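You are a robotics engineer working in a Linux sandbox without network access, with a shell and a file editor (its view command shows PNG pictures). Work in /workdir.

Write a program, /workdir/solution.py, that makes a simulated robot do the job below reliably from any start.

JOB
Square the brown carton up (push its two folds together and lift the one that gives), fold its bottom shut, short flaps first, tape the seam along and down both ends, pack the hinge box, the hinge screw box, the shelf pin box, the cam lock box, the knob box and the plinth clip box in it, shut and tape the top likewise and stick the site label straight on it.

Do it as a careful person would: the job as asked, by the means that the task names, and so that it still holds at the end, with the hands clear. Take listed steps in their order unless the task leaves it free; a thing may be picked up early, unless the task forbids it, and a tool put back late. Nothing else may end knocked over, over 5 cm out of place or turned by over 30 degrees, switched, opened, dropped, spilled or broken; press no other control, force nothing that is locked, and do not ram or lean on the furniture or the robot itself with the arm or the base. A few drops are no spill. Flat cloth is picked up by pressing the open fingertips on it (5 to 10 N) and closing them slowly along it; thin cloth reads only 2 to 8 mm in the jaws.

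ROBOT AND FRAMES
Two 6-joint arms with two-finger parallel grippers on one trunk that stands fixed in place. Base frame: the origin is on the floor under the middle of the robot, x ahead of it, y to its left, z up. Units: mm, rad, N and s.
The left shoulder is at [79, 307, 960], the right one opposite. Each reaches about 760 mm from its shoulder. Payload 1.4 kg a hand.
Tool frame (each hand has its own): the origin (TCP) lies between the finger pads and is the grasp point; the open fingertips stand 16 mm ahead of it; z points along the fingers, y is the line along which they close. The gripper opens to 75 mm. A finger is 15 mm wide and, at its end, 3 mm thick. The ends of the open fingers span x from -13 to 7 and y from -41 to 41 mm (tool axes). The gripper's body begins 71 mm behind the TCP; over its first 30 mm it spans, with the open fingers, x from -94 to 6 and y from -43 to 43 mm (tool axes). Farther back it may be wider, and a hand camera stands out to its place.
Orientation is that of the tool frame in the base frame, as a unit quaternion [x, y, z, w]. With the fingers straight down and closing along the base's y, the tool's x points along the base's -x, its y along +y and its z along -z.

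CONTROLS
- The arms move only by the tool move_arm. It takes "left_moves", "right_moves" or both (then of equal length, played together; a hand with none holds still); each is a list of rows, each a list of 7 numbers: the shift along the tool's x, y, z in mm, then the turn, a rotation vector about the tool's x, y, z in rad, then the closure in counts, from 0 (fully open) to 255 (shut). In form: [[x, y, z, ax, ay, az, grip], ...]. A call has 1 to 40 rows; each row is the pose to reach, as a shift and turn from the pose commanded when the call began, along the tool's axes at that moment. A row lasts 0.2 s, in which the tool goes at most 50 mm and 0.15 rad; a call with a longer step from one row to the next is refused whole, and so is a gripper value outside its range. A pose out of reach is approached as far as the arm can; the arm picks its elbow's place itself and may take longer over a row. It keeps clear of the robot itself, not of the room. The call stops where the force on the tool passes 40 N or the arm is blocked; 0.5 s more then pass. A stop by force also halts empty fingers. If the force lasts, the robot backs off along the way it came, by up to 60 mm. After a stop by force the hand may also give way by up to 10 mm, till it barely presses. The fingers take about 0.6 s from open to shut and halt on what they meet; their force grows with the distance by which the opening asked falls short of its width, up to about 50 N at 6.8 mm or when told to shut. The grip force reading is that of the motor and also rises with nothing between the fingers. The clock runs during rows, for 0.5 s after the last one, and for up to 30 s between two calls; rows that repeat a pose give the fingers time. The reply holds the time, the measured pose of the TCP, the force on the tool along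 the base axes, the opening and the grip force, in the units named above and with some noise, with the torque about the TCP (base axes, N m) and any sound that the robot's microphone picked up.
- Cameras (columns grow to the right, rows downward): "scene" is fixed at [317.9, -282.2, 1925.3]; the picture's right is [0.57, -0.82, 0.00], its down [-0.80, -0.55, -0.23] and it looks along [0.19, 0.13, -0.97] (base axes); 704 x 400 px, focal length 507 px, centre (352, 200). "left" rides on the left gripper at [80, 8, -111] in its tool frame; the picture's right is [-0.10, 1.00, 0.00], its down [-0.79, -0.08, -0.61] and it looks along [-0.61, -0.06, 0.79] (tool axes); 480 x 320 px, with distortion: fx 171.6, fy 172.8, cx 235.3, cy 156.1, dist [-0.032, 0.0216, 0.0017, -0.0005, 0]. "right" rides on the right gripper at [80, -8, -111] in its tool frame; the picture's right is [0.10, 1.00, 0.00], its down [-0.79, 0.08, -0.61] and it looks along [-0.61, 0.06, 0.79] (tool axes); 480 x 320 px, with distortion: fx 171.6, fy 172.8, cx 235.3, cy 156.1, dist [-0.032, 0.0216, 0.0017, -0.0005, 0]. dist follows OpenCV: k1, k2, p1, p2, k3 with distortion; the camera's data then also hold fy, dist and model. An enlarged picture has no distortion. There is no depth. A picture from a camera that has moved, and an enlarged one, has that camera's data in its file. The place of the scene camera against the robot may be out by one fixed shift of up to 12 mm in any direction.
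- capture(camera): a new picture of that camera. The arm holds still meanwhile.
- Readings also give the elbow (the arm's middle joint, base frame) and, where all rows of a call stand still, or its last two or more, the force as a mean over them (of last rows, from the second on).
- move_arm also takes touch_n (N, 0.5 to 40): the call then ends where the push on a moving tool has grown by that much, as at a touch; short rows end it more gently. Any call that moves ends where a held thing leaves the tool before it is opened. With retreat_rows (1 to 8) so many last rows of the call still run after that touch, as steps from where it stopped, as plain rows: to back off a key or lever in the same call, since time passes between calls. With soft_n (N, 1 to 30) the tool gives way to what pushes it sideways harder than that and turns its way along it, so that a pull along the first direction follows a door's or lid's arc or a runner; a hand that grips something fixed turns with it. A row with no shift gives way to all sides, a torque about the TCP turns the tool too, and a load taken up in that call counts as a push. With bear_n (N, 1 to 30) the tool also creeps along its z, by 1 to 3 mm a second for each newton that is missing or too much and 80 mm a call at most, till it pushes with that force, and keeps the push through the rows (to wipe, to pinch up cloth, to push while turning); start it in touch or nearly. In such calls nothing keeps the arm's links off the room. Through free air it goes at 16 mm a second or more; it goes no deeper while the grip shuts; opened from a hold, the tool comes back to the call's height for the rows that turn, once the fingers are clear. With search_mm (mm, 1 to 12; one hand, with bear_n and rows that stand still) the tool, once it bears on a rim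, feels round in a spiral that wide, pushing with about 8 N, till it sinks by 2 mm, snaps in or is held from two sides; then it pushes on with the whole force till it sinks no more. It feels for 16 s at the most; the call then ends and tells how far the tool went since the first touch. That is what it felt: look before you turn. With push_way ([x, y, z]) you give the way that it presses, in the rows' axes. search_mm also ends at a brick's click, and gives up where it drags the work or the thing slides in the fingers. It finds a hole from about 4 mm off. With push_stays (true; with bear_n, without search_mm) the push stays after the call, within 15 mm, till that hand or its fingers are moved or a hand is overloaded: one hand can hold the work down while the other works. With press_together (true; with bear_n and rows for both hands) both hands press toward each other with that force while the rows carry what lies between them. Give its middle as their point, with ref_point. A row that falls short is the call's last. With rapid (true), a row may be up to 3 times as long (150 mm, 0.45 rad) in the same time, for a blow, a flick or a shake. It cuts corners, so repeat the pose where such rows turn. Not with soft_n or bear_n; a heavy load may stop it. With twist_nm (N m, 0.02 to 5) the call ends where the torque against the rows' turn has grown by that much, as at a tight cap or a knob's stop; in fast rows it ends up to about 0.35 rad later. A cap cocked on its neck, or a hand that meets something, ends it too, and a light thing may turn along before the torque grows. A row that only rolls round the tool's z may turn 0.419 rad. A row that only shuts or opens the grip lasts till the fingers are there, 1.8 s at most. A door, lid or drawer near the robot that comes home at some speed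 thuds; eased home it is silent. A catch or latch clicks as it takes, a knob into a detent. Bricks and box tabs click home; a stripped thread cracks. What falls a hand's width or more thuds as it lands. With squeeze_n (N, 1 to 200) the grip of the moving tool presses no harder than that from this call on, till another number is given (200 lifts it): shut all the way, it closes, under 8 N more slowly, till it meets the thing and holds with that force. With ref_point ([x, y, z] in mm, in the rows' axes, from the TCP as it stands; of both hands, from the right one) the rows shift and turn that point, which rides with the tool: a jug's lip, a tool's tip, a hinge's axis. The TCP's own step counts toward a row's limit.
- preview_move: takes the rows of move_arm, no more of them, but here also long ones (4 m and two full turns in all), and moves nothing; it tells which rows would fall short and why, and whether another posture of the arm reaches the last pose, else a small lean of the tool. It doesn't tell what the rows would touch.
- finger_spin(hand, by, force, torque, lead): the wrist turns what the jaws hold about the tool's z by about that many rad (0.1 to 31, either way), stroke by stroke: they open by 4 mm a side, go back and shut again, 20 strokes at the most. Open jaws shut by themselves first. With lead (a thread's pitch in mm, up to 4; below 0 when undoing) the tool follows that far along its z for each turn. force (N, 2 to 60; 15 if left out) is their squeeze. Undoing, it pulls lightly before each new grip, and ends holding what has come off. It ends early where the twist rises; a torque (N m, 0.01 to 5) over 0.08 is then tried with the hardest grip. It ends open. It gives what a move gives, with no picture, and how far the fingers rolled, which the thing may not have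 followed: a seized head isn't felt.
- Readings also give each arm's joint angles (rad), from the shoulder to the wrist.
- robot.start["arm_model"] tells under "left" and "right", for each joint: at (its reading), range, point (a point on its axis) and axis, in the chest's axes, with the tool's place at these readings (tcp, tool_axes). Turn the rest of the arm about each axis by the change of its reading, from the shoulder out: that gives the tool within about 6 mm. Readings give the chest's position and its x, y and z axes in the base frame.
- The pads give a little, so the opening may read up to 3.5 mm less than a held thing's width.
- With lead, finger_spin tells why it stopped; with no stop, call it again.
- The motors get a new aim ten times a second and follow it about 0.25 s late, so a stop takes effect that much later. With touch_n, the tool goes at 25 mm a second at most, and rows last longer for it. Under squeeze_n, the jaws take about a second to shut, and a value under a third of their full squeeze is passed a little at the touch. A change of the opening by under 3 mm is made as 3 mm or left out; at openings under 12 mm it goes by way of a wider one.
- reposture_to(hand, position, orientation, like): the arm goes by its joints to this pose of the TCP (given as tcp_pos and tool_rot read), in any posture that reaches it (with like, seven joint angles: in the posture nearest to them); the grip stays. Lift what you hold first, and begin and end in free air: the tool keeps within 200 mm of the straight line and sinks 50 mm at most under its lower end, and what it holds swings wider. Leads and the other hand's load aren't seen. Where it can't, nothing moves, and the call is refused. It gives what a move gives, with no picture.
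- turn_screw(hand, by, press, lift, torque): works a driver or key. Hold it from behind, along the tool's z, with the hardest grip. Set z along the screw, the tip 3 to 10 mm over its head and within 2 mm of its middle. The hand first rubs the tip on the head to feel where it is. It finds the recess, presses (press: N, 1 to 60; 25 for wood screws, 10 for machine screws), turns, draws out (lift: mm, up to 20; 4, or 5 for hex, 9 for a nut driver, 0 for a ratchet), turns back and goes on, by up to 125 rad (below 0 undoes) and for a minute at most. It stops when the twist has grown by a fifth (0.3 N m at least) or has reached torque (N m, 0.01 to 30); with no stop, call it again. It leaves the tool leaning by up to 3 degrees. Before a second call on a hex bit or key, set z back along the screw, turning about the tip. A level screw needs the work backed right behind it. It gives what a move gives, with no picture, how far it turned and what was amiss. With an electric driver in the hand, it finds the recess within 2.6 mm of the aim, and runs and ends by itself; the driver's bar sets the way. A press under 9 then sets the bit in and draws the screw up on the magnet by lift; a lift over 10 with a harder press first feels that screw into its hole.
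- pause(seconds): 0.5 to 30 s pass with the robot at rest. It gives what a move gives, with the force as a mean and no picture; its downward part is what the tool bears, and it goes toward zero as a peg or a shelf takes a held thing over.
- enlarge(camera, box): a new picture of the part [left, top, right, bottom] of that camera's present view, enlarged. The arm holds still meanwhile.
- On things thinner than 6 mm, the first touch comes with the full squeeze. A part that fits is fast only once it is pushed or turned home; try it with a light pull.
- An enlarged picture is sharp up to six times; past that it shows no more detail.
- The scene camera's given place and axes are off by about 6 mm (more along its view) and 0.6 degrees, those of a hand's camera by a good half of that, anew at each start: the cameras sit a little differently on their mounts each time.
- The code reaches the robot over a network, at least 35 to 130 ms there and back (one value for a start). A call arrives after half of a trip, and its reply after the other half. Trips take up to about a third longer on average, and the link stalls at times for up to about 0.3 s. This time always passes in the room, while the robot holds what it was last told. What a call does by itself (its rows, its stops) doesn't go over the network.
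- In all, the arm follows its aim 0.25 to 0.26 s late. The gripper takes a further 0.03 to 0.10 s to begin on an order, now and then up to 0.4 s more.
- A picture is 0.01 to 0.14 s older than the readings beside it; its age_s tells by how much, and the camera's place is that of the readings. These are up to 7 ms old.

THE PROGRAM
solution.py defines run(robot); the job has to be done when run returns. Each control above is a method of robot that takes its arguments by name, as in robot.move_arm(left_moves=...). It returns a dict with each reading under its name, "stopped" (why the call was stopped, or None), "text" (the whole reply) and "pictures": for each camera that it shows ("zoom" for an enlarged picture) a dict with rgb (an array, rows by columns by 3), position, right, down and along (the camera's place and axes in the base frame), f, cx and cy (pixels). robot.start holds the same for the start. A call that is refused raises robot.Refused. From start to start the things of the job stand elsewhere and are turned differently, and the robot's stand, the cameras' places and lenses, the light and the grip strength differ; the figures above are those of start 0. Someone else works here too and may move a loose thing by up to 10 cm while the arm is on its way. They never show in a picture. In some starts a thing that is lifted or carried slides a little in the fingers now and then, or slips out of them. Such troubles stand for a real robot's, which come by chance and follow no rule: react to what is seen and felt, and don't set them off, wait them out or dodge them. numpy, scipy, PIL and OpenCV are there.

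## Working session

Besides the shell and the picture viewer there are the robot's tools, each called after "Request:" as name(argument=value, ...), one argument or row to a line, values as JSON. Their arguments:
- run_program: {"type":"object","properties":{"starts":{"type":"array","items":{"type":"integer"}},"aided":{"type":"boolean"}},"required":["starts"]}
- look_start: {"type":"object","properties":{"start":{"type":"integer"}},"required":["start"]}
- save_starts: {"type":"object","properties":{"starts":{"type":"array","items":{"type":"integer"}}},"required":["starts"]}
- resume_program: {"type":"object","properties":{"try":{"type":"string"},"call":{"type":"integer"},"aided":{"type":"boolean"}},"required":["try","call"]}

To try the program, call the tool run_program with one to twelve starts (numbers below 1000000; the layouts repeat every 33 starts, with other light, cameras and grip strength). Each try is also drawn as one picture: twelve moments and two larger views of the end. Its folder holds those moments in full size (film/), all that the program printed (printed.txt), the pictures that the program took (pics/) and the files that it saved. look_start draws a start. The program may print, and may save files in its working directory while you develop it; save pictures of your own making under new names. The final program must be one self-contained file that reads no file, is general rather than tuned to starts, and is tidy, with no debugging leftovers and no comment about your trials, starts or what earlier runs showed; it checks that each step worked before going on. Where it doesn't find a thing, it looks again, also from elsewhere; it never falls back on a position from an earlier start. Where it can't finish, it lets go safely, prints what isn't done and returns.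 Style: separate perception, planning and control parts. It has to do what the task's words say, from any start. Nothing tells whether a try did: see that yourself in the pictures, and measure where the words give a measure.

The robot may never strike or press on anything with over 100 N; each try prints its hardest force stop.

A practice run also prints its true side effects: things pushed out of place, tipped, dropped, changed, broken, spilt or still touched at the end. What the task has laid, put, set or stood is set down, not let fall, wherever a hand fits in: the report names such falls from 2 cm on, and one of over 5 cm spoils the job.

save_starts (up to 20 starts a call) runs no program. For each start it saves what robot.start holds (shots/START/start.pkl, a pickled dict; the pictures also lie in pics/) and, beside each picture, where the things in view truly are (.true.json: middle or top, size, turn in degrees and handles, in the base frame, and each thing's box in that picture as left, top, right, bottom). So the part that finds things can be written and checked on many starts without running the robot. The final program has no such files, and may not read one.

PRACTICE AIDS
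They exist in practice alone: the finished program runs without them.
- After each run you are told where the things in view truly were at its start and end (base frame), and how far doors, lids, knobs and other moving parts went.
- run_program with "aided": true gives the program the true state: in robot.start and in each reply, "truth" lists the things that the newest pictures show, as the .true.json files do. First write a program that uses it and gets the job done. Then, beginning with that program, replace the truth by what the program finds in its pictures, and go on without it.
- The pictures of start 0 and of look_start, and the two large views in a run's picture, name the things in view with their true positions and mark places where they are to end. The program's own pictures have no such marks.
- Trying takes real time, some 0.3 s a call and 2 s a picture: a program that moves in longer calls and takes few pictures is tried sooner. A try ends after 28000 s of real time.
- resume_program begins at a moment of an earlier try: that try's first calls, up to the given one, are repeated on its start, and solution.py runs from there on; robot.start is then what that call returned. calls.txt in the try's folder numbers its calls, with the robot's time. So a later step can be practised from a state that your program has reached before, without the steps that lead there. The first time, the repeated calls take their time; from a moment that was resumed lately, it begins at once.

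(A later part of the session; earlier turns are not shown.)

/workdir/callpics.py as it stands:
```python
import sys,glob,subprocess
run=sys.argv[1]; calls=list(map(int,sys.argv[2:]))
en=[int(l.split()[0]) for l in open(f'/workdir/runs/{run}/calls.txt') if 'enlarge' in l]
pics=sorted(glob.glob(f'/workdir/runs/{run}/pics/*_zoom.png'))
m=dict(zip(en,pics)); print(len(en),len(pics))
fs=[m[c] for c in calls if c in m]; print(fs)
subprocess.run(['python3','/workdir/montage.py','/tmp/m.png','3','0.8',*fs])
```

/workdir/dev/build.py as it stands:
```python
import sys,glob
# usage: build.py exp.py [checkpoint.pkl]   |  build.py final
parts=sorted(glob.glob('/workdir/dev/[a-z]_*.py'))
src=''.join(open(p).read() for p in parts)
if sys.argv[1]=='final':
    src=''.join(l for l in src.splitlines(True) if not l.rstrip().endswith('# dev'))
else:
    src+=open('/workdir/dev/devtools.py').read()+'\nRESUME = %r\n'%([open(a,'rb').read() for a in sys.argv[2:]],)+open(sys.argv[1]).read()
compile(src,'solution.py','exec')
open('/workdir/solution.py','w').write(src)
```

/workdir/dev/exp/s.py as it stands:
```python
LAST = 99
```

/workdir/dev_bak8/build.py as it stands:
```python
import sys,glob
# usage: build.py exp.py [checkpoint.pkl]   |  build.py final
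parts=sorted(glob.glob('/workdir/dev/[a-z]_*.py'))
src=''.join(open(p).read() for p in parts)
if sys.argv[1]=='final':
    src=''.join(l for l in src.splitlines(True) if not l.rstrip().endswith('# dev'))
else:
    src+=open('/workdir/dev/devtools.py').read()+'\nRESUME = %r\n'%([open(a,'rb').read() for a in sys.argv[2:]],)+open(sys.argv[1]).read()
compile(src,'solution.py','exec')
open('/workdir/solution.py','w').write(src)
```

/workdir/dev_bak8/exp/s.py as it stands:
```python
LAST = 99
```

```bash
cd /workdir; sed -n 455,575p runs/110_start63/calls.txt | awk '{printf "%s %s %s; ", $1,$2,substr($4,1,4)}'; echo; sed -n '/^class Manoeuvre/,/^class Anchor/p' dev/g_moves.py; sed -n '/^class LongFlap\|^class FarFlap/,/^class Steady/p' dev/g_moves.py
```

```text
455 735.0 move; 456 738.3 move; 457 741.9 move; 458 747.1 move; 459 748.6 move; 460 753.5 move; 461 756.5 move; 462 758.6 move; 463 758.7 enla; 464 758.8 enla; 465 758.9 enla; 466 762.9 move; 467 766.7 move; 468 766.8 enla; 469 766.9 enla; 470 766.9 enla; 471 769.8 move; 472 772.1 move; 473 774.1 move; 474 774.2 enla; 475 774.2 enla; 476 774.3 enla; 477 778.6 move; 478 782.4 move; 479 782.4 enla; 480 782.5 enla; 481 783.9 move; 482 786.7 move; 483 788.9 move; 484 791.1 move; 485 793.3 move; 486 795.3 move; 487 797.9 move; 488 800.6 move; 489 802.4 move; 490 802.7 enla; 491 802.7 enla; 492 803.9 move; 493 806.1 move; 494 806.2 enla; 495 806.2 enla; 496 806.3 enla; 497 806.7 enla; 498 806.8 enla; 499 806.9 enla; 500 808.6 move; 501 811.2 move; 502 813.4 move; 503 816.4 move; 504 816.5 enla; 505 816.5 enla; 506 816.6 enla; 507 817.0 enla; 508 817.1 enla; 509 817.2 enla; 510 818.8 move; 511 821.4 move; 512 822.8 move; 513 822.8 enla; 514 822.9 enla; 515 823.0 enla; 516 823.6 enla; 517 823.7 enla; 518 823.8 enla; 519 825.6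 move; 520 825.7 enla; 521 825.8 enla; 522 825.8 enla; 523 826.2 enla; 524 826.2 enla; 525 826.3 enla; 526 827.9 move; 527 830.9 move; 528 832.7 move; 529 833.5 move; 530 835.0 move; 531 836.2 move; 532 836.3 enla; 533 836.4 enla; 534 836.4 enla; 535 837.1 enla; 536 837.1 enla; 537 837.2 enla; 538 839.2 move; 539 839.3 enla; 540 839.3 enla; 541 839.4 enla; 542 839.8 enla; 543 839.9 enla; 544 839.9 enla; 545 841.6 move; 546 844.4 move; 547 846.1 move; 548 847.0 move; 549 848.6 move; 550 849.8 move; 551 849.8 enla; 552 849.9 enla; 553 850.0 enla; 554 850.7 enla; 555 850.8 enla; 556 850.9 enla; 557 852.8 move; 558 852.9 enla; 559 853.0 enla; 560 853.0 enla; 561 853.4 enla; 562 853.5 enla; 563 853.5 enla; 564 855.1 move; 565 857.9 move; 566 859.7 move; 567 860.7 move; 568 862.2 move; 569 863.4 move; 570 864.2 move; 571 865.8 move; 572 867.0 move; 573 872.0 move; 574 872.9 move; 575 876.5 move; 
class Manoeuvre:
    """The steps of one hand in a frame. Its choices, each listed best first, are made to suit the room."""

    side, choices = "right", {}

    def __init__(self, frame, **given):
        self.frame, self.ease = frame, 0.0
        vars(self).update(given)

    def varied(self, **changes):
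        return type(self)(**{**vars(self), **changes})

    def step(self, pose, opening, force=NO_FORCE, part=TIP):
        return Step(self.frame @ pose, opening, self.frame.R @ force, part)

    def load(self):
        return Load()

    def outline(self):
        """Enough of its steps to judge the room that it needs; the first is where it begins."""
        raise NotImplementedError

    def reaches(self):
        """More steps that have to be within reach."""
        return []

    def aptness(self):
        """Below 1 if its choices don't go well together, below 0 if they can't work."""
        return 1.0

    def balls(self, arm):
        """Balls that cover the arm all through its outline."""
        load = self.load().balls
        return np.vstack([arm_balls(arm, arm.joints(step.pose), np.vstack([hand_balls(step.opening), load]))
                          for step in self.outline()])

    def suited(self, arms, obstacles):
        """The same manoeuvre with its open choices made and its ease rated."""
        free = {name: values for name, values in self.choices.items() if name not in vars(self)}

        def variant(ranks):
            return self.varied(**{name: free[name][rank] for name, rank in zip(free, ranks)})

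        def ease_of(ranks):
            trial = variant(ranks)
            arm = arms[trial.side]
            return min(ease(arm, trial.outline(), obstacles, trial.load()), trial.aptness(),
                       *(arm.room(step.pose) / (12 * DEG) for step in trial.reaches()))

        options = itertools.product(*(range(len(values)) for values in free.values()))
        best, found = choose(options, ease_of, lambda ranks: 0.06 * sum(ranks))
        return variant(best).varied(ease=found)


class Glance(Manoeuvre):
    """A hand's camera looks at the origin of the frame from that hand's side of the table."""

    choices = dict(distance=(400, 480, 320, 560), slope=(40, 28, 52, 18), bearing=(65, 45, 85, 25, 105),
                   roll=(90, 0, 180))

    def outline(self):
        bearing = -self.bearing if self.side == "left" else self.bearing
        camera = facing((0, 0, 0), bearing, self.slope, self.roll).stepped((0, 0, -self.distance))
        return [self.step(camera @ self.camera.inv(), OPEN)]


class Slide(Manoeuvre):
    """A fingertip on the flat carton that takes it to a goal, together with one of the other hand."""

    choices = dict(pitch=(80, 70, 60, 52), lean=(10, 20), along=(0, -40, -80), heading=(0, -30, -60))

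    def spot(self, sign):
        return vec(self.along, 160 * sign, 10)

    def at(self, share, up, down=0.0, drag=0.0):
        sign = 1 if self.side == "left" else -1
        frame = self.frame.toward(self.goal, share)
        pose = facing(self.spot(sign) + EZ * up, self.heading, self.pitch, 0, -self.lean * sign, TIP_CORNER)
        way = self.goal @ pose.p - self.frame @ pose.p
        return Step(frame @ pose, SHUT, way * drag / (1 + np.linalg.norm(way)) - EZ * down, TIP_CORNER)

    def aptness(self):
        """The fingertip only grips while the fingers point down by more than 45 degrees."""
        return (math.asin(-self.at(0, 0).pose.R[2, 2]) / DEG - 45) / 5

    def outline(self):
        return [self.at(0, 50), self.at(0, 0, 6), self.at(0.5, 0), self.at(1, 0, 6), self.at(1, 50)]


class Nudge(Slide):
    """One fingertip alone does the same with a box, from behind its middle so that it doesn't tip."""

    choices, trust = dict(pitch=(80, 65, 50), lean=(0, 25, -25), heading=(0, -35, 35, -70, 70)), 0.3

    def spot(self, sign):
        way = self.frame.inv() @ self.goal.p
        return EZ * self.box.height - 6 * way / np.linalg.norm(way)


class Anchor(Manoeuvre):
class FarFlap(Manoeuvre):
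    """The left hand pinches the end of the far flap and creases it; the frame lies on the crease."""

    side, choices = "left", dict(pitch=(12, 20, 4, 28))
    inward, end, grip, way_out = -1, 38, vec(0, 99, 68), 50

    def at(self, angle, opening=SHUT, down=0.0, out=0.0):
        pose = tilted((0, 0, 0), EY, angle * self.inward) @ facing(self.grip + EY * out, -90, self.pitch)
        return self.step(pose, opening, -EZ * down, NO_FORCE)

    def bending(self, start, end):
        return [self.at(angle, down=10) for angle in np.linspace(start, end, 7)]

    def outline(self):
        return [self.at(self.start, 40, out=55), self.at(self.start, down=10), self.at(80, down=10),
                self.at(self.end, 20, out=self.way_out)]


class NearFlap(FarFlap):
    """The same for the near flap, with the hand level so that its heel passes the creased far flap."""

    choices = dict(pitch=(1, 5))
    inward, end, grip, way_out = 1, 72, vec(0, 107, 66), 72


class Clasp(Manoeuvre):
    """The open right hand comes down on the long flaps, one fingertip on each."""

    choices = dict(pitch=(90, 84, 78, 72), roll=(90, -90), along=(-68, -80))
    slant = 1 / 6

    def at(self, up, force=0.0, opening=OPEN):
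        pose = facing((min(up, 48) * self.slant, self.along, up + 2), 0, self.pitch - up / 10, self.roll, part=TIP)
        return self.step(pose, opening, -EZ * force)

    def outline(self):
        return [self.at(100), self.at(48), self.at(0, 19, 45)]


class Press(Manoeuvre):
    """The left hand presses both long flaps shut, so near their middle that the gun can't tilt the carton."""

    side = "left"

    def at(self, up, force=0.0):
        return self.step(facing((0, 46, up + 2), -75, 20, part=TIP_CORNER), 40, -EZ * force, TIP_CORNER)

    def outline(self):
        return [self.at(40), self.at(0), self.at(0, 18)]


class Steady(Manoeuvre):
```

View /workdir/runs/110_start63/film.png

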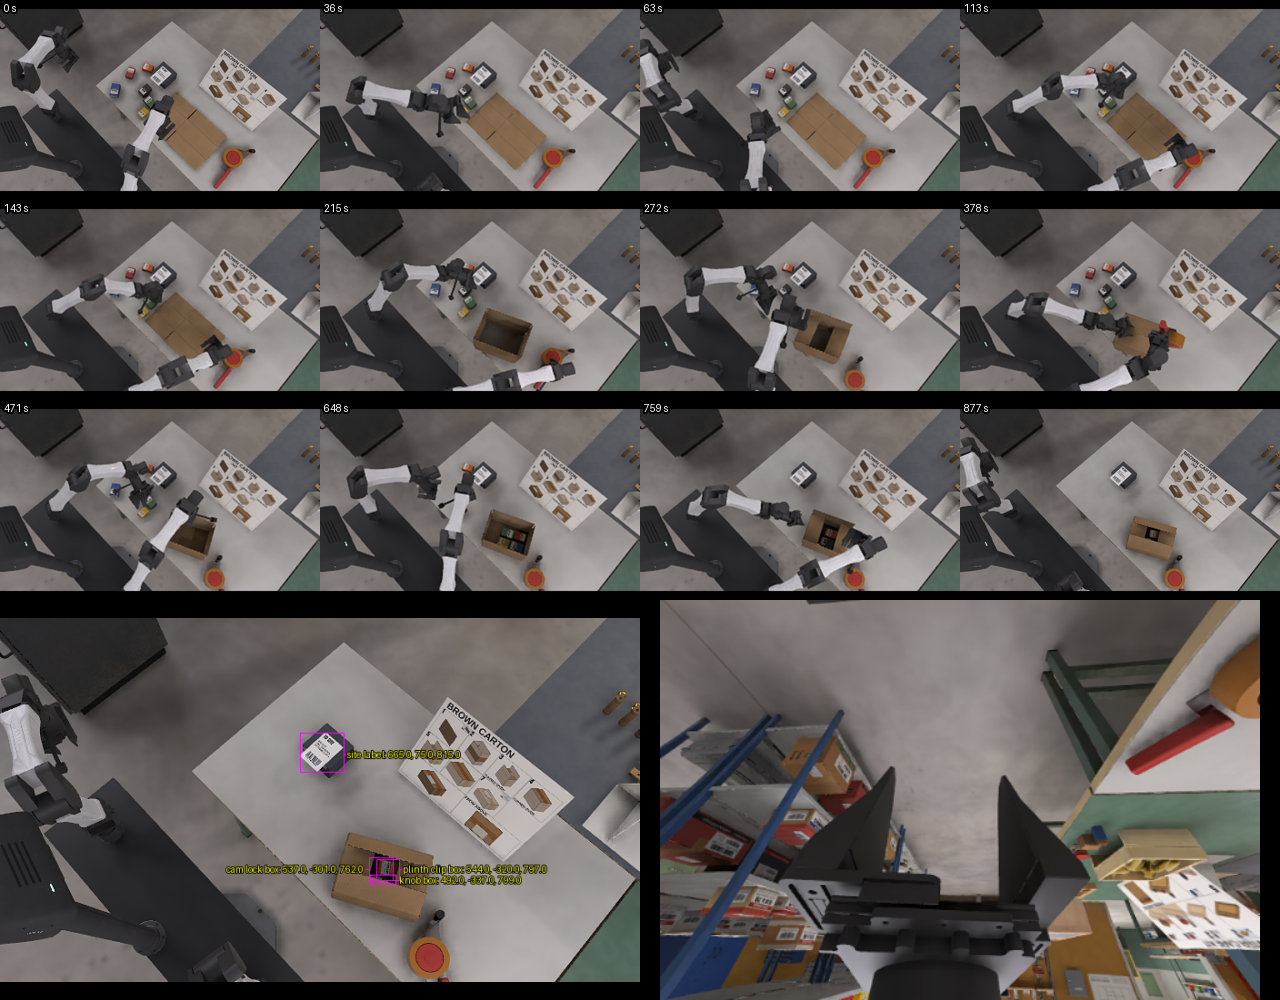

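```bash
cd /workdir; python3 callpics.py 110_start63 474 475 476 494 495 496 504 505 506 520 521 522; sed -n '/^class Thing/,/^class Box/p;/^class Carton/,/^class Gun/p' dev/e_things.py
```

```text
223 223
['/workdir/runs/110_start63/pics/523_zoom.png', '/workdir/runs/110_start63/pics/524_zoom.png', '/workdir/runs/110_start63/pics/525_zoom.png', '/workdir/runs/110_start63/pics/544_zoom.png', '/workdir/runs/110_start63/pics/545_zoom.png', '/workdir/runs/110_start63/pics/546_zoom.png', '/workdir/runs/110_start63/pics/554_zoom.png', '/workdir/runs/110_start63/pics/555_zoom.png', '/workdir/runs/110_start63/pics/556_zoom.png', '/workdir/runs/110_start63/pics/570_zoom.png', '/workdir/runs/110_start63/pics/571_zoom.png', '/workdir/runs/110_start63/pics/572_zoom.png']
class Thing:
    """Something on the table. Its place is a level frame on the table, or None while unknown."""

    colours = ()
    spacing, grid, enough, vaguest, height_doubt = 4.0, 3.0, 0.45, 2.0, 0.1
    strays, turns = 140, np.arange(-48, 49, 8) * DEG
    loose, fallen, taken_from, other_states = True, False, None, ()

    def __init__(self, name, solids=()):
        self.name, self.shape, self.place = name, list(solids), None

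    @property
    def home(self):
        return self.taken_from or self.place

    def solids(self):
        """Convex solids, as corners in the frame of its place, that make up what is seen of it."""
        return self.shape

    def corners(self):
        return self.place @ np.vstack(self.solids())

    def blocks(self):
        corners = np.vstack(self.solids())
        return [Block(self.place, corners.min(0), corners.max(0))]

    def supposed(self, **changes):
        """A copy of it as it would be after these changes."""
        twin = copy.copy(self)
        vars(twin).update(changes)
        return twin

    def fell(self, place):
        """It has got out of a hand, and lies at about this place."""
        self.loose, self.fallen, self.place = True, True, place

    def evidence(self, view):
        return view.likeness(*self.colours)

    def fit(self, sights, frame):
        def solids_of(values):
            x, y, yaw, z = values
            return [Pose.flat(x, y, z, yaw) @ solid for solid in self.solids()]
        return fit_shape(sights, solids_of, (*frame.p[:2], frame.yaw, frame.p[2]), (30, 30, 0.5, self.height_doubt),
                         spacing=self.spacing)

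    def adopt(self, values, height):
        self.place = Pose.flat(*values[:2], height, values[2])

    def sights(self, views):
        return [(view, self.evidence(view)) for view in views]

    def spot(self, views, centre, half, yaws):
        """Search a wide part of the table and take the best match as its rough place; False if there is none."""
        score, place = search_shape(self.sights(views), self.solids(), centre, half, yaws, 1.5 * self.grid)[0]
        self.place = place if score > 0.0 else None
        self.last = round(score, 2)  # dev
        return self.place is not None

    def more_seeds(self, seeds):
        """Further places to start a fit from, if those that the search liked best gave no good one."""
        return [self.place]

    def locate(self, views, centre, half, yaws):
        """Search the views round a point of the table; take the best fit, if there is one, and return it."""
        sights = self.sights(views)
        found = search_shape(sights, self.solids(), centre, half, yaws, self.grid)
        seeds = [frame for score, frame in found if score > 0.05]
        fits = [self.fit(sights, frame) for frame in seeds[:3]]
        if all(fit.agreement < 0.8 for fit in fits):
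            fits += [self.fit(sights, frame) for frame in self.more_seeds(seeds)]
        last = [round(float(x), 2) for x in (found[0][0], *sorted([fit.agreement for fit in fits])[-1:])]; was = self.place  # dev
        best = max(fits, key=lambda fit: fit.agreement, default=None)
        if best:
            self.adopt(best.values, centre[2])
            last += [round(best.spread[:2].max(), 1)] * bool(best.spread[:2].max() > 1.5)  # dev
        seen(self, was, views, last, fits)  # dev
        return best


class Box(Thing):
class Carton(Thing):
    """The carton. In its own frame y runs along the seam and z toward the end being worked on.

    While it lies, that end faces the robot. Its spread is the angle between its walls, and its
    flaps are the angles of the left, right, near and far flap of that end. That end is taped
    once tape holds its long flaps, and sealed once a whole strip lies on it.
    """

    HALF_LENGTH, HALF_WIDTH, HALF_HEIGHT, FLAP = 122.0, 87.0, 51.0, 85.0
    LEFT, RIGHT, NEAR, FAR = range(4)
    STILL_FLAT = 10 * DEG
    contents = ()
    colours = ("brown",)
    spacing, grid = 8.0, 5.0

    def __init__(self):
        super().__init__("carton")
        self.lying, self.taped, self.sealed, self.other_end_shut = True, False, False, False
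        self.spread, self.flaps = 2 * DEG, np.zeros(4)
        self.doubt = np.full(5, 0.01)

    def depth(self):
        """From the middle of its walls to its other end."""
        return self.HALF_HEIGHT + (2 if self.other_end_shut else self.FLAP)

    def middle(self):
        """Its own frame, in that of its place."""
        if self.lying:
            return Pose((0, 0, 4 + 85 * math.sin(self.spread)), turn(EY, -math.pi / 2))
        return Pose((0, 0, self.depth()))

    def base(self):
        """While it lies: the frame under the middle of the wall that rests on the table."""
        return self.place.stepped((0, 85 * math.cos(self.spread), 0))

    def opened(self, spread, shift):
        """While it lies: how it would be with another spread, and shifted to the right."""
        return self.supposed(spread=spread, place=self.base().stepped((0, -shift - 85 * math.cos(spread), 0)))

    def laid_down(self, edge):
        """How it would lie with its shut end away from the robot and the end of its lowest flap at this frame."""
        return self.supposed(lying=True, taped=False, sealed=False, other_end_shut=True, spread=math.pi - self.spread,
                             flaps=np.zeros(4), place=edge.stepped((self.FLAP + self.HALF_HEIGHT, 0, 0)))

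    def standing(self, place, other_end_shut):
        return self.supposed(lying=False, spread=math.pi / 2, place=place, other_end_shut=other_end_shut)

    def top(self):
        """While it stands: the frame at the middle of the long flaps' creases."""
        return self.place.stepped((0, 0, self.depth() + self.HALF_HEIGHT))

    def crease(self, flap):
        """While it stands: the frame at the middle of a flap's crease, turned like its wall."""
        across, along = self.spans()
        x, y, _ = (along, -along, -across, across)[flap]
        short = flap in (self.LEFT, self.RIGHT)
        return self.top() @ Pose.flat(x, y, -4 * short, (self.spread - math.pi / 2) * short)

    def spans(self):
        """From its middle to the far wall and to the left wall."""
        sine = math.sin(self.spread)
        return vec(2 + 84 * sine, -85 * math.cos(self.spread), 0), EY * (120 + sine)

    def panels(self):
        """Each wall with its two flaps: their frames in that of its place, and two corners of each."""
        across, along = self.spans()
        for centre, half, height, flap in zip((along, -along, -across, across), (across, -across, along, -along),
                                              (47, 47, 51, 51), self.flaps):
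            wall, width = self.middle() @ Pose.aimed(centre, EZ, half), np.linalg.norm(half)
            leaf = (3 - width, -2, 0), (width - 3, 2, self.FLAP)
            yield wall, (-width, -2, -height), (width, 2, height)
            yield wall @ Pose((0, 0, height), turn(EX, flap)), *leaf
            yield wall @ Pose((0, 0, -height), turn(EX, math.pi / (1 + self.other_end_shut))), *leaf

    def solids(self):
        return [frame @ cuboid(low, high) for frame, low, high in self.panels()]

    def blocks(self):
        """Its panels; till it is shut, also its flaps where they would be had they sprung up again."""
        panels = list(self.panels())
        if self.flaps.min() < 80 * DEG and self.flaps.max() > 20 * DEG:
            panels += list(self.supposed(flaps=np.zeros(4)).panels())[1::3]
        return [Block(self.place @ frame, low, high) for frame, low, high in panels]

    def surrounds(self, point):
        return np.all(np.abs(self.place.inv() @ point)[:2] < (self.HALF_WIDTH, self.HALF_LENGTH))

    def screens(self, eye, point):
        """The corners of each panel that may hide a point from an eye."""
        frames = [(self.place @ frame, cuboid(low, high)) for frame, low, high in self.panels()]
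        return [frame @ corners for frame, corners in frames if np.prod((frame.inv() @ [eye, point])[:, 1]) < 0]

    def looks_sprung(self, flap, views):
        """From 0 to 1: how brown it is beyond the shut carton's outline, where this flap would show if it stood up."""
        frame, low, high = list(self.supposed(flaps=np.full(4, 52 * DEG)).panels())[3 * flap + 1]
        shown = [np.zeros(150)]
        for view in views:
            beyond = np.zeros_like(view.hidden)
            fill_hull(beyond, view.project(self.place @ frame @ cuboid(low, high)))
            fill_hull(beyond, view.project(self.supposed(flaps=np.full(4, 78 * DEG)).corners()), 0.0)
            shown.append(self.evidence(view)[beyond > view.hidden])
        return np.concatenate(shown).mean()

    def balls(self):
        """Small balls all over its board, in the base frame."""
        shares = np.array(list(itertools.product(np.linspace(0, 1, 7), [0.5], (0, 0.5, 1))))
        grids = [self.place @ frame @ (low * (1 - shares) + high * shares) for frame, low, high in self.panels()]
        return balls_at(np.vstack(grids), 3.0)

    def fit(self, sights, frame):
        def solids_of(values):
            place = Pose.flat(*values[:2], frame.p[2], values[2])
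            return [place @ solid for solid in self.supposed(spread=values[3], flaps=values[4:]).solids()]
        return fit_shape(sights, solids_of, (*frame.p[:2], frame.yaw, self.spread, *self.flaps),
                         (30, 30, 0.3, *self.doubt), (20, 12, 6, 3), self.spacing)

    def adopt(self, values, height):
        super().adopt(values, height)
        self.spread, self.flaps = values[3], values[4:]


class Gun(Thing):
```

View /tmp/m.png

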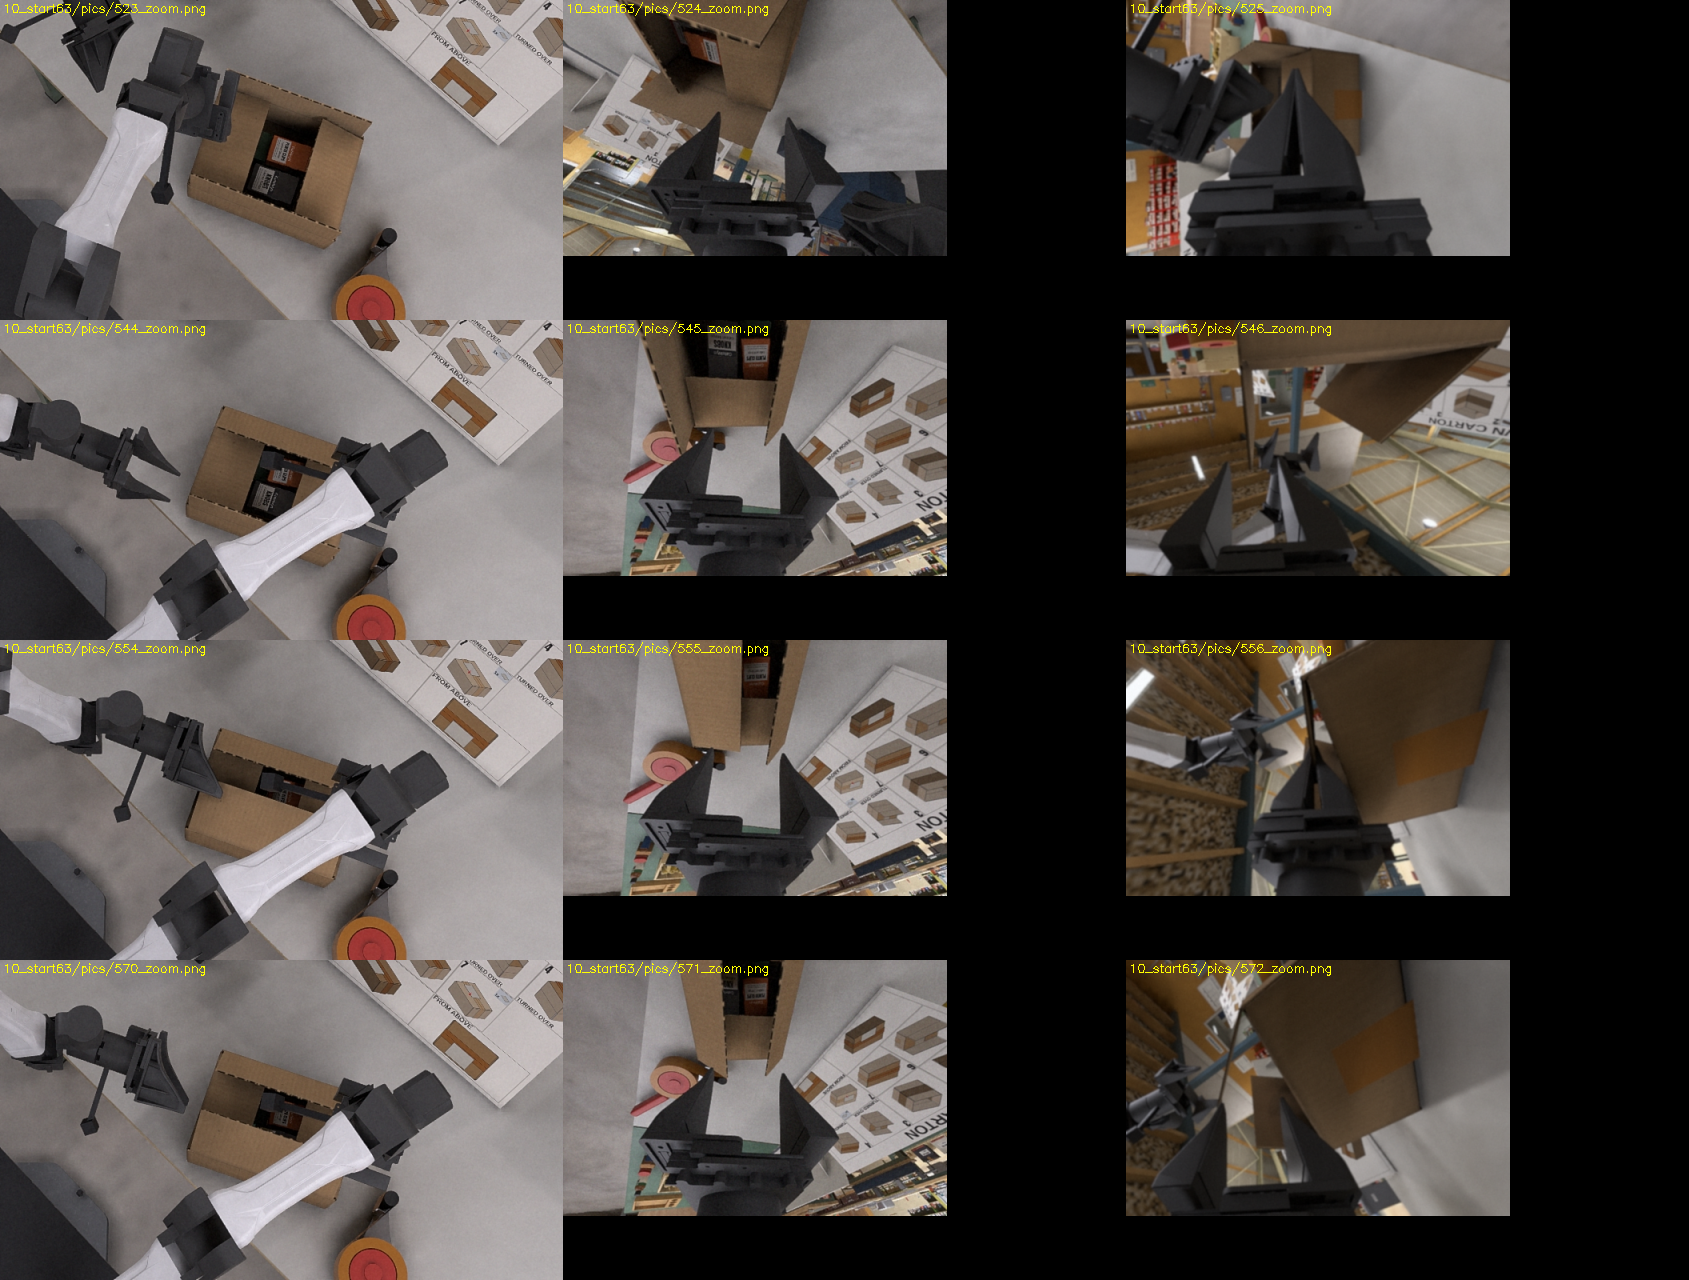

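```bash
cd /workdir; sed -n '1,235p' dev/h_planner.py; cat dev/off.py
```

```text
# ======================================================================================
# Planning: where to do what
# ======================================================================================

def ease_of_all(*manoeuvres):
    return min(manoeuvre.ease for manoeuvre in manoeuvres)


class Planner:
    """Suits the manoeuvres to the world and picks the places for them."""

    GOOD = 0.45

    def __init__(self, arms, world):
        self.arms, self.world, self.rated = arms, world, {}

    def suit(self, manoeuvre, *touched, balls=None):
        return manoeuvre.suited(self.arms, Obstacles(self.world.blocks(*touched), balls))

    def supposing(self, **things):
        """A planner for the world as it would be with these things changed."""
        planner = copy.copy(self)
        planner.world = copy.copy(self.world)
        vars(planner.world).update(things)
        return planner

    def room_round(self, balls, *touched):
        """The least distance of some balls from what stands on the table."""
        return Obstacles(self.world.blocks(*touched)[1:]).gaps(balls).min()

    def places(self, xs, ys, yaws):
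        return [Pose.flat(x, y, self.world.height, yaw) for x, y, yaw in itertools.product(xs, ys, yaws)]

    def squaring(self, *gone):
        """The anchor and the fork that open the carton where it lies, and the ease of it all."""
        carton = self.world.carton
        base = carton.base()

        @functools.cache
        def after_shift(shift):
            swept = np.vstack([carton.opened(spread * DEG, shift).balls() for spread in (75, 145)])
            room = self.room_round(swept, carton, *gone) / 12
            square = carton.opened(math.pi / 2, shift)
            strayed = square.supposed(place=square.place.moved((-10, -30, 0)))
            return room if room < 0 else min(room, self.standing_up(square).ease, self.standing_up(strayed).ease + 0.3)

        @functools.cache
        def suited(kind, shift, along):
            return self.suit(kind(base, shift=shift, along=along, spread=carton.spread / DEG), carton, *gone)

        def ease_of(option):
            found = min(after_shift(option[0]), ((base @ (option[1], 125, 0))[0] - self.world.edge - 15) / 10)
            for kind in (Anchor, Fork):
                found = found - 1 if found < 0 else min(found, suited(kind, *option).ease)
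            return found

        options = itertools.product((0, 25, 50, 75, 100), (0, -18, 18, -32, 32))
        best, found = choose(options, ease_of, lambda option: option[0] / 500 + abs(option[1]) / 300)
        return suited(Anchor, *best), suited(Fork, *best), found

    def making_room(self, good_enough):
        """Where the gun and then the flat carton have to go for the squaring; None for each that may stay."""
        carton, gun = self.world.carton, self.world.gun
        if self.squaring()[2] > good_enough:
            return None, None

        def ease_of(place):
            moved = carton.supposed(place=place)
            if place is carton.place:
                return min(self.GOOD, self.squaring(gun)[2]) / self.GOOD
            found = min(self.room_round(moved.balls(), carton, gun) / 10, (place.p[0] - self.world.edge - 95) / 10)
            found = found if found < 0 else min(found, ease_of_all(*self.sliding(place, gun)))
            found = found if found < 0 else min(found, self.supposing(carton=moved).squaring(gun)[2])
            return min(self.GOOD, found) / self.GOOD

        x, y, _ = carton.place.p
        places = self.places(x + vec(0, -35, 35, -70, 70, 100), y + vec(0, -25, -50, 25, 50),
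                             {carton.place.yaw, np.clip(carton.place.yaw, -3 * DEG, 8 * DEG)})
        place, _ = choose([carton.place, *places], ease_of,
                          lambda place: 0.1 * (place is not carton.place) + carton.place.gap(place)[0] / 500)
        later = self.supposing(carton=carton.supposed(place=place))
        blocked = later.squaring()[2] < 0.8 * min(self.GOOD, later.squaring(gun)[2])
        blocked |= place is not carton.place and Obstacles(gun.blocks()).gaps(later.world.carton.balls()).min() < 8
        return self.gun_aside(later) if blocked else None, None if place is carton.place else place

    def sliding(self, goal, *gone):
        carton = self.world.carton
        return [self.suit(Slide(carton.place, goal=goal, side=side), carton, *gone) for side in SIDES]

    def carrying_gun(self, goal):
        """The manoeuvre that lays the gun down at a goal; its ease takes in the room that the gun has there."""
        gun = self.world.gun
        balls = gun.load(goal).balls
        room = min(self.room_round(balls, gun) / 15, (balls[:, 0].min() - self.world.edge + 25) / 20)
        if room < 0:
            return GunCarry(gun.place, ease=room - 1)
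        if gun.place not in self.rated:
            self.rated[gun.place] = self.suit(GunCarry(gun.place), gun).ease
        kind = GunCarry if self.rated[gun.place] > 0.05 or abs(gun.place.yaw) < 40 * DEG else GunTurn
        carry = self.suit(kind(gun.place, goal=goal), gun)
        return carry.varied(ease=min(room, carry.ease))

    def gun_aside(self, later):
        gun = self.world.gun

        def ease_of(place):
            moved = gun.supposed(place=place)
            found = min(self.carrying_gun(place).ease, later.room_round(gun.load(place).balls, gun) / 15)
            found = found if found < 0 else min(found, later.supposing(gun=moved).squaring()[2])
            return min(self.GOOD, found) / self.GOOD

        x, y, _ = gun.place.p
        places = self.places(x + vec(0, -50, 40, -100), y - vec(30, 60, 90, 120), vec(15, 0, -15) * DEG)
        return choose(places, ease_of, lambda place: np.dot(gun.place.gap(place), (1 / 500, 0.2)))[0]

    def holding_gun(self, place):
        return self.suit(GunHold(place), self.world.gun)

    def taping(self, grasp):
        return self.suit(Stroke(self.world.carton.top(), grasp=grasp), self.world.carton)

    def steadying(self, stroke, *touched):
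        return self.suit(Steady(stroke.frame), *touched, balls=stroke.balls(self.arms["right"]) + (0, 0, 0, 10))

    def gun_parking(self):
        """Where to lay the gun so that it can be taken for taping and is out of the carton's way.

        If it can't be brought there in one go, a place on the way; None if it is as well off where it is.
        """
        world = self.world
        at_work = [world.carton.standing(self.work_place(shut, world.gun), shut) for shut in (False, True)]
        carton = Obstacles([block for each in (world.carton, *at_work) for block in each.blocks()])

        def ease_of(place, manoeuvres=(self.holding_gun, self.carrying_gun)):
            found = min(1, (carton.gaps(world.gun.load(place).balls).min() - 30) / 30)
            for manoeuvre in manoeuvres:
                found = found - 1 if found < 0 else min(found, manoeuvre(place).ease)
            return found

        def off_course(place):
            return math.dist(place.p[:2], (410, -550)) / 400

        yaws = vec(35, 45, 55, 65) * DEG
        best, found = choose(self.places(range(380, 501, 30), range(-505, -641, -15), yaws), ease_of, off_course)
        if found < 0:
            yaws = world.gun.place.yaw + vec(0, -25, 25, -50, 50) * DEG
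            best, found = choose(self.places((400, 440, 480), (-560, -600, -640), yaws),
                                 lambda place: ease_of(place, [self.carrying_gun]), off_course)
        return best if found > max(0, ease_of(world.gun.place, [self.holding_gun]) + 0.2) else None

    def gun_return(self):
        """Where to put the gun back: as it was found, or as near to that as the hand has room for."""
        home = self.world.gun.home
        places = self.places(*home.p[:2, None] + vec(0, -13, 13, -25, 25), home.yaw + vec(0, 11, -11, -21) * DEG)
        return choose(places, lambda place: min(1, self.carrying_gun(place).ease / self.GOOD),
                      lambda place: np.dot(home.gap(place), (0.01, 1)))[0]

    def handling(self, place, shut):
        """How easily the arms do their most awkward work on a carton that stands at this place."""
        key, world = (*place.p, place.yaw, shut), self.world
        if key not in self.rated:
            carton, movable = Carton().standing(place, shut), (world.carton, world.gun, *world.boxes)
            stroke = Stroke(carton.top(), grasp=GunHold(None, pitch=105).grasp())
            grasp = BoxGrasp(None, box=world.boxes[0], pitch=84, lean=0, twist=0).grasp()
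            awkward = [NearFlap(carton.crease(Carton.NEAR), start=0), FarFlap(carton.crease(Carton.FAR), start=0),
                       RightFlap(carton.crease(Carton.RIGHT)), stroke,
                       *[Stow(place, slot=Pose.flat(30, 0, 7, -math.pi / 2), grasp=grasp)] * shut]
            found = min(self.suit(manoeuvre, *movable).ease for manoeuvre in awkward)
            self.rated[key] = found if found < 0 else min(found, self.steadying(stroke, *movable).ease)
        return self.rated[key]

    def work_place(self, shut, *gone):
        """Where to stand the carton: well within reach and clear of everything, in the end also of the gun's home."""
        world = self.world
        standing = world.carton.standing(Pose(), shut).balls()
        obstacles = Obstacles(world.blocks(world.carton, *gone)[1:])
        gun_at_home = Obstacles(world.gun.supposed(place=world.gun.home).blocks())

        def ease_of(place):
            balls = placed(place, standing)
            found = min(obstacles.gaps(balls).min() / 30, gun_at_home.gaps(balls).min() / 20 if shut else 1,
                        (place.p[0] - world.edge - 90) / 20)
            return found - 2 if found < 0.2 else min(found, self.handling(place, shut))

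        places = self.places(range(425, 501, 15), range(-330, -224, 15), vec(21, 24, 27) * DEG)
        best = Pose.flat(455, -285, world.height, 24 * DEG)
        return choose(places, ease_of, lambda place: np.dot(best.gap(place), (1 / 200, 1)))[0]

    def standing_up(self, carton):
        edge = carton.place.stepped((carton.depth(), -85 * math.cos(carton.spread), 0))
        length = carton.depth() + Carton.HALF_HEIGHT + Carton.FLAP
        landing = EX * (Carton.HALF_WIDTH - (15 if carton.other_end_shut else 0))
        goal = self.work_place(carton.other_end_shut).stepped(-landing)
        return self.suit(StandUp(edge, goal=goal, length=length, landing=landing), carton)

    def dragging(self):
        """The manoeuvre that takes the standing carton to its work place; None if it is near enough."""
        carton = self.world.carton
        goal = self.work_place(carton.other_end_shut)
        shift, angle = carton.place.gap(goal)
        if shift < 14 and angle < 2.5 * DEG:
            return None
        crease, goal = (each.crease(Carton.NEAR) for each in (carton, carton.supposed(place=goal)))
        left, _, near, _ = carton.flaps / DEG
        drags = [EndDrag(crease, goal=goal, angle=near)] * int(left > 70 and not carton.taped)
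        drags += [Drag(crease, goal=goal)] * int(near < 15)
        return max((self.suit(drag, carton) for drag in drags), key=ease_of_all, default=None)

    def laying_down(self):
        """For both hands, the manoeuvre that lays the carton down with its open end toward the robot."""
        world, carton = self.world, self.world.carton
        foot = carton.place.stepped((Carton.HALF_WIDTH, 0, 0))

        @functools.cache
        def suited(goal, side):
            return self.suit(LayDown(foot, goal=goal, side=side), carton)

        def ease_of(goal):
            laid = carton.laid_down(goal)
            from_edge = laid.corners()[:, 0].min() - world.edge
            found = min(1, self.room_round(laid.balls(), carton) / 40, (from_edge - 5) / 20)
            for side in SIDES:
                found = found - 1 if found < 0 else min(found, suited(goal, side).ease)
            return found if found < 0 else min(found, self.standing_up(laid).ease)

        goals = self.places(range(290, 441, 25), range(-200, -291, -30), vec(5, 14) * DEG)
        best, _ = choose(goals, ease_of, lambda goal: math.dist(goal.p[:2], (365, -245)) / 400)
        return [suited(best, side) for side in SIDES]

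    def taking_box(self, box, sides=("right",), kind=BoxGrasp, **given):
        def merit(grasp):
            return grasp.ease - (abs(grasp.pitch - 84) / 4 + abs(grasp.twist)) / 100

# offline helpers
import glob,json,pickle,os,sys,time
for _p in sorted(glob.glob('/workdir/dev/[a-z]_*.py')): exec(compile(open(_p).read(),_p,'exec'))
np.set_printoptions(precision=1, suppress=True, linewidth=170)
def I(v): return ','.join(str(int(round(x))) for x in v)
def load(path):
    j=json.load(open(path[:-4]+'.json')); j['rgb']=cv2.imread(path)[...,::-1]
    return View(j)
def rect(v,frame,ur,vr,res,grid=10):
    """picture of the frame's xy plane: x to the right, y down"""
    us=np.arange(ur[0],ur[1],res);vs=np.arange(vr[0],vr[1],res)
    U,V=np.meshgrid(us,vs); px=v.project(frame@np.stack([U,V,U*0],-1)).astype('f4')
    im=cv2.remap(v.rgb[...,::-1].copy(),px[...,0],px[...,1],cv2.INTER_CUBIC)
    if grid:
      for u in range(int(math.ceil(ur[0]/grid))*grid,int(ur[1]),grid):
        for w in range(int(math.ceil(vr[0]/grid))*grid,int(vr[1]),grid):
            c=(int(round((u-ur[0])/res)),int(round((w-vr[0])/res)))
            big=u%(5*grid)==0 and w%(5*grid)==0
            cv2.circle(im,c,2 if big else 1,(0,0,255) if big else (255,80,0),-1)
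            if big: cv2.putText(im,f'{u},{w}',(c[0]+2,c[1]-3),0,0.35,(0,200,0),1)
    return im
def stack(ims,cols):
    h=max(i.shape[0] for i in ims); w=max(i.shape[1] for i in ims)
    M=np.zeros((-(-len(ims)//cols)*h,cols*w,3),np.uint8)
    for k,i in enumerate(ims): M[k//cols*h:k//cols*h+i.shape[0],k%cols*w:k%cols*w+i.shape[1]]=i
    return M
def truth(s):
    T={}
    for c in ('left','right','scene'): T.update({t['name']:t for t in json.load(open(f'/workdir/shots/{s}/pics/000_{c}.true.json'))['things']})
    return T
def flat_truth(s):
    T=truth(s)
    if 'brown carton' in T: t=T['brown carton']; return Pose.flat(*t['centre'][:2],740,(t['yaw']+90)*DEG)
    for n,off in (('back wall',170),('left wall',-35)):
        if 'brown carton '+n in T:
            t=T['brown carton '+n]; a=t['axis']; return Pose.flat(*t['centre'][:2],740,math.atan2(-a[1],-a[0])).stepped((0,off,0))
    t=T['brown carton inside']; return Pose.flat(*t['top'][:2],740,(t['yaw']+90)*DEG).stepped((45,0,0))
exec(compile(open('/workdir/dev/devtools.py').read(),'devtools','exec'))
if 'Job' not in globals():
    class Job: pass
def views(s,run='051'): return loads(open(f'/workdir/runs/{run}_start{s}/views.pkl','rb').read())
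def survey_views(run):
    """the survey's views of a run, rebuilt from its pictures with the calibration that it ended with"""
    n,job=loads(open(f'{run}/cp_01.pkl','rb').read()); eyes,rig=job.eyes,job.rig
    files=[f for f in sorted(glob.glob(f'{run}/pics/*_zoom.png'),key=lambda f:int(os.path.basename(f).split('_')[0]))][1:20]
    class R:
        def enlarge(s,**k): return {'pictures':{'zoom':s.pic}}
    rig.robot=R(); out=[]
    for k,f in enumerate(files):
        cam='scene' if k<3 else 'left' if k<11 else 'right'
        pic=json.load(open(f[:-4]+'.json')); pic['rgb']=cv2.imread(f)[...,::-1]; rig.robot.pic=pic
        for s,h in rig.hands.items():
            h.read=View(pic).told@eyes.seats[s].inv() if s==cam else h.arm.chain(vec(*eyes.ASIDE[s])*DEG)[1]
        out.append(eyes.view(cam))
    return job,out
def planner_for(s):
    d=pickle.load(open('/workdir/dev/worlds.pkl','rb'))[s] if isinstance(s,int) else s
    w=World(); w.edge=d['edge']; w.height=740.0; w.surveyed=True
    for t in (w.carton,w.gun,w.label,w.card,*w.boxes):
        if t.name in d['things']: x,y,a=d['things'][t.name]; t.place=Pose.flat(x,y,740,a)
    w.leftmost=max(t.corners()[:,1].max() for t in w.things())
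    class R: start=pickle.load(open('/workdir/shots/3/start.pkl','rb'))
    rig=Rig(R); return Planner({k:h.arm for k,h in rig.hands.items()},w)
```

```bash
cd /workdir/runs; grep -h "plan Clasp" 10[0-9]_*/log.txt 09[0-9]_*/log.txt | sed 's/plan //' | sort | uniq -c | sort -k5 -n | awk '{$1="";print}' | sort -t')' -k2 -n | head -30; echo; grep -h "plan EndDrag\|plan Drag" 10[0-9]_*/log.txt | sort -t')' -k2 -n | tr '\n' ';' | cut -c1-1500; cd ../dev; sed -n '/^class Drag/,/^class RightFlap/p' g_moves.py; python3 build.py exp/s.py
```

```text
 Clasp(78 90 -68) 0.95 NearFlap(1) 1.00
 Clasp(78 90 -68) 0.96 NearFlap(1) 1.00
 Clasp(78 90 -68) 0.98 NearFlap(1) 1.00
 Clasp(90 90 -68) 0.99 NearFlap(5) 1.00
 Clasp(72 90 -68) 1.00 NearFlap(1) 1.00
 Clasp(78 90 -68) 1.00 NearFlap(1) 1.00
 Clasp(78 90 -68) 1.00 NearFlap(5) 1.00
 Clasp(84 90 -68) 1.00 NearFlap(1) 0.98
 Clasp(84 90 -68) 1.00 NearFlap(5) 0.67
 Clasp(84 90 -68) 1.00 NearFlap(5) 0.77
 Clasp(84 90 -68) 1.00 NearFlap(5) 1.00
 Clasp(90 90 -68) 1.00 NearFlap(5) 0.81
 Clasp(90 90 -68) 1.00 NearFlap(5) 1.00

plan Drag(60) 0.22;plan Drag(90) 0.94;plan Drag(90) 0.94;plan Drag(75) 1.00;plan Drag(75) 1.00;plan Drag(90) 1.00;plan Drag(90) 1.00;plan Drag(90) 1.00;plan EndDrag(5) 1.00;plan EndDrag(5) 1.00;plan EndDrag(5) 1.00;plan EndDrag(5) 1.00;plan EndDrag(5) 1.00;plan EndDrag(5) 1.00;plan EndDrag(5) 1.00;plan EndDrag(5) 1.00;plan EndDrag(5) 1.00;
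class Drag(Manoeuvre):
    """The right hand pinches the upright near flap from above and draws the carton to a goal.

    Both frames lie on the crease.
    """

    choices, along, angle = dict(pitch=(90, 75, 60, 50)), 0.0, 0.0

    def at(self, share, back, opening):
        pose = tilted((0, 0, 0), EY, self.angle) @ facing((0, self.along, 64), -90, self.pitch, part=EZ * back)
        return Step(self.frame.toward(self.goal, share) @ pose, opening)

    def outline(self):
        return [self.at(0, 55, 45), self.at(0, 0, 45), self.at(1, 0, 45), self.at(1, 55, 45)]


class EndDrag(Drag):
    """The same with the left hand at the end of the flap, bent by any angle; the left flap has to be down."""

    side, choices, along = "left", dict(pitch=(5, 12, 20)), 103.0


class RightFlap(Manoeuvre):
```

Request:
run_program(
  starts=[63,30],
  aided=true,
)

```text
start 63: the program ran to its end; ended at 1007 s after 641 calls; force stops 0; side effects: none; picture: runs/111_start63/film.png
truly, at the start (base frame, mm): brown carton middle [545.0, -170.0, 742.0], turned -90.0 degrees; hinge box middle [413.0, 225.0, 758.0], turned -53.0 degrees; brown carton inside top [500.0, -170.0, 828.0], turned -90.0 degrees; hinge screw box middle [561.0, 246.0, 756.0], turned 119.0 degrees; shelf pin box middle [435.0, -5.0, 754.0], turned -90.0 degrees; cam lock box middle [510.0, 14.0, 757.0], turned 176.0 degrees; knob box middle [542.0, 91.0, 759.0], turned -92.0 degrees; plinth clip box middle [665.0, 191.0, 757.0], turned -155.0 degrees; site label middle [665.0, 75.0, 815.0], turned -90.0 degrees; brown carton left bottom flap middle [455.0, -135.0, 749.0], turned to 0.0 degrees (shut 90.0, open 0.0); brown carton front bottom flap middle [451.0, -170.0, 742.0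], turned to 0.0 degrees (shut 90.0, open 0.0); brown carton back bottom flap middle [451.0, -340.0, 752.0], turned to 0.0 degrees (shut 90.0, open 0.0); brown carton left wall middle [545.0, -135.0, 749.0], turned to 2.0 degrees (shut 90.0, open 0.0); brown carton back wall middle [545.0, -340.0, 752.0], turned to 178.0 degrees (shut 90.0, open 0.0); brown carton left top flap middle [635.0, -135.0, 749.0], turned to 0.0 degrees (shut 90.0, open 0.0); brown carton front top flap middle [639.0, -170.0, 742.0], turned to 0.0 degrees (shut 90.0, open 0.0)
truly, at the end (base frame, mm): brown carton middle [577.0, -257.0, 792.0], turned -65.0 degrees; hinge box middle [502.0, -370.0, 765.0], turned -155.0 degrees; shelf pin box middle [472.0, -303.0, 759.0], turned -153.0 degrees; cam lock box middle [525.0, -281.0, 762.0], turned -153.0 degrees; knob box middle [474.0, -311.0, 799.0], turned -155.0 degrees; site label middle [467.0, -314.0, 845.0], turned -156.0 degrees
truly, parts that move: brown carton left bottom flap turns from 90 (shut) to 0 (open) degrees: 0 at the start, 0 to 164.1 on the way, 89.7 at the end; brown carton front bottom flap turns from 90 (shut) to 0 (open) degrees: 0 at the start, -1.5 to 90.3 on the way, 90 at the end; brown carton back bottom flap turns from 90 (shut) to 0 (open) degrees: 0 at the start, -3.9 to 90.3 on the way, 90 at the end; brown carton left wall turns from 90 (shut) to 0 (open) degrees: 2 at the start, 2 to 135 on the way, 89.5 at the end; brown carton back wall turns from 90 (shut) to 0 (open) degrees: 178 at the start, 45 to 178 on the way, 90.5 at the end; brown carton left top flap turns from 90 (shut) to 0 (open) degrees: 0 at the start, -1.4 to 163.1 on the way, 89.9 at the end; brown carton front top flap turns from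 90 (shut) to 0 (open) degrees: 0 at the start, -2 to 90.3 on the way, 90.2 at the end; brown carton back top flap turns from 90 (shut) to 0 (open) degrees: 0 at the start, 0 to 90.3 on the way, 90.2 at the end
The carton is packed, taped and labelled.

start 30: the program ran to its end; ended at 1033 s after 646 calls; force stops 0; side effects: none; picture: runs/111_start30/film.png
truly, at the start (base frame, mm): hinge box middle [413.0, 225.0, 758.0], turned -53.0 degrees; brown carton inside top [500.0, -170.0, 828.0], turned -90.0 degrees; hinge screw box middle [561.0, 246.0, 756.0], turned 119.0 degrees; shelf pin box middle [435.0, -5.0, 754.0], turned -90.0 degrees; cam lock box middle [510.0, 14.0, 757.0], turned 176.0 degrees; knob box middle [542.0, 91.0, 759.0], turned -92.0 degrees; plinth clip box middle [665.0, 191.0, 757.0], turned -155.0 degrees; site label middle [665.0, 75.0, 815.0], turned -90.0 degrees; brown carton left bottom flap middle [455.0, -135.0, 749.0], turned to 0.0 degrees (shut 90.0, open 0.0); brown carton front bottom flap middle [451.0, -170.0, 742.0], turned to 0.0 degrees (shut 90.0, open 0.0); brown carton back bottom flap middle [451.0, -340.0, 752.0], turned to 0.0 degrees (shut 90.0, open 0.0); brown carton left wall middle [545.0, -135.0, 749.0], turned to 2.0 degrees (shut 90.0, open 0.0); brown carton right bottom flap middle [455.0, -375.0, 745.0], turned to -0.0 degrees (shut 90.0, open 0.0); brown carton back wall middle [545.0, -340.0, 752.0], turned to 178.0 degrees (shut 90.0, open 0.0); brown carton left top flap middle [635.0, -135.0, 749.0], turned to 0.0 degrees (shut 90.0, open 0.0); brown carton right wall middle [545.0, -375.0, 745.0], turned to 2.0 degrees (shut 90.0, open 0.0)
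truly, at the end (base frame, mm): hinge box middle [490.0, -380.0, 765.0], turned -156.0 degrees; shelf pin box middle [463.0, -313.0, 757.0], turned -155.0 degrees; cam lock box middle [516.0, -293.0, 764.0], turned -153.0 degrees; knob box middle [465.0, -323.0, 798.0], turned -158.0 degrees; site label middle [455.0, -328.0, 845.0], turned -156.0 degrees
truly, parts that move: brown carton left bottom flap turns from 90 (shut) to 0 (open) degrees: 0 at the start, 0 to 165.4 on the way, 89.7 at the end; brown carton front bottom flap turns from 90 (shut) to 0 (open) degrees: 0 at the start, -1.5 to 90.3 on the way, 90 at the end; brown carton back bottom flap turns from 90 (shut) to 0 (open) degrees: 0 at the start, -6.2 to 90.3 on the way, 90 at the end; brown carton left wall turns from 90 (shut) to 0 (open) degrees: 2 at the start, 2 to 135 on the way, 89.4 at the end; brown carton right bottom flap turns from 90 (shut) to 0 (open) degrees: -0 at the start, -0 to 166.9 on the way, 89.7 at the end; brown carton back wall turns from 90 (shut) to 0 (open) degrees: 178 at the start, 45 to 178 on the way, 90.6 at the end; brown carton left top flap turns from 90 (shut) to 0 (open) degrees: 0 at the start, -1.5 to 162.4 on the way, 89.9 at the end; brown carton right wall turns from 90 (shut) to 0 (open) degrees: 2 at the start, 2 to 135 on the way, 89.4 at the end
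The carton is packed, taped and labelled.
```

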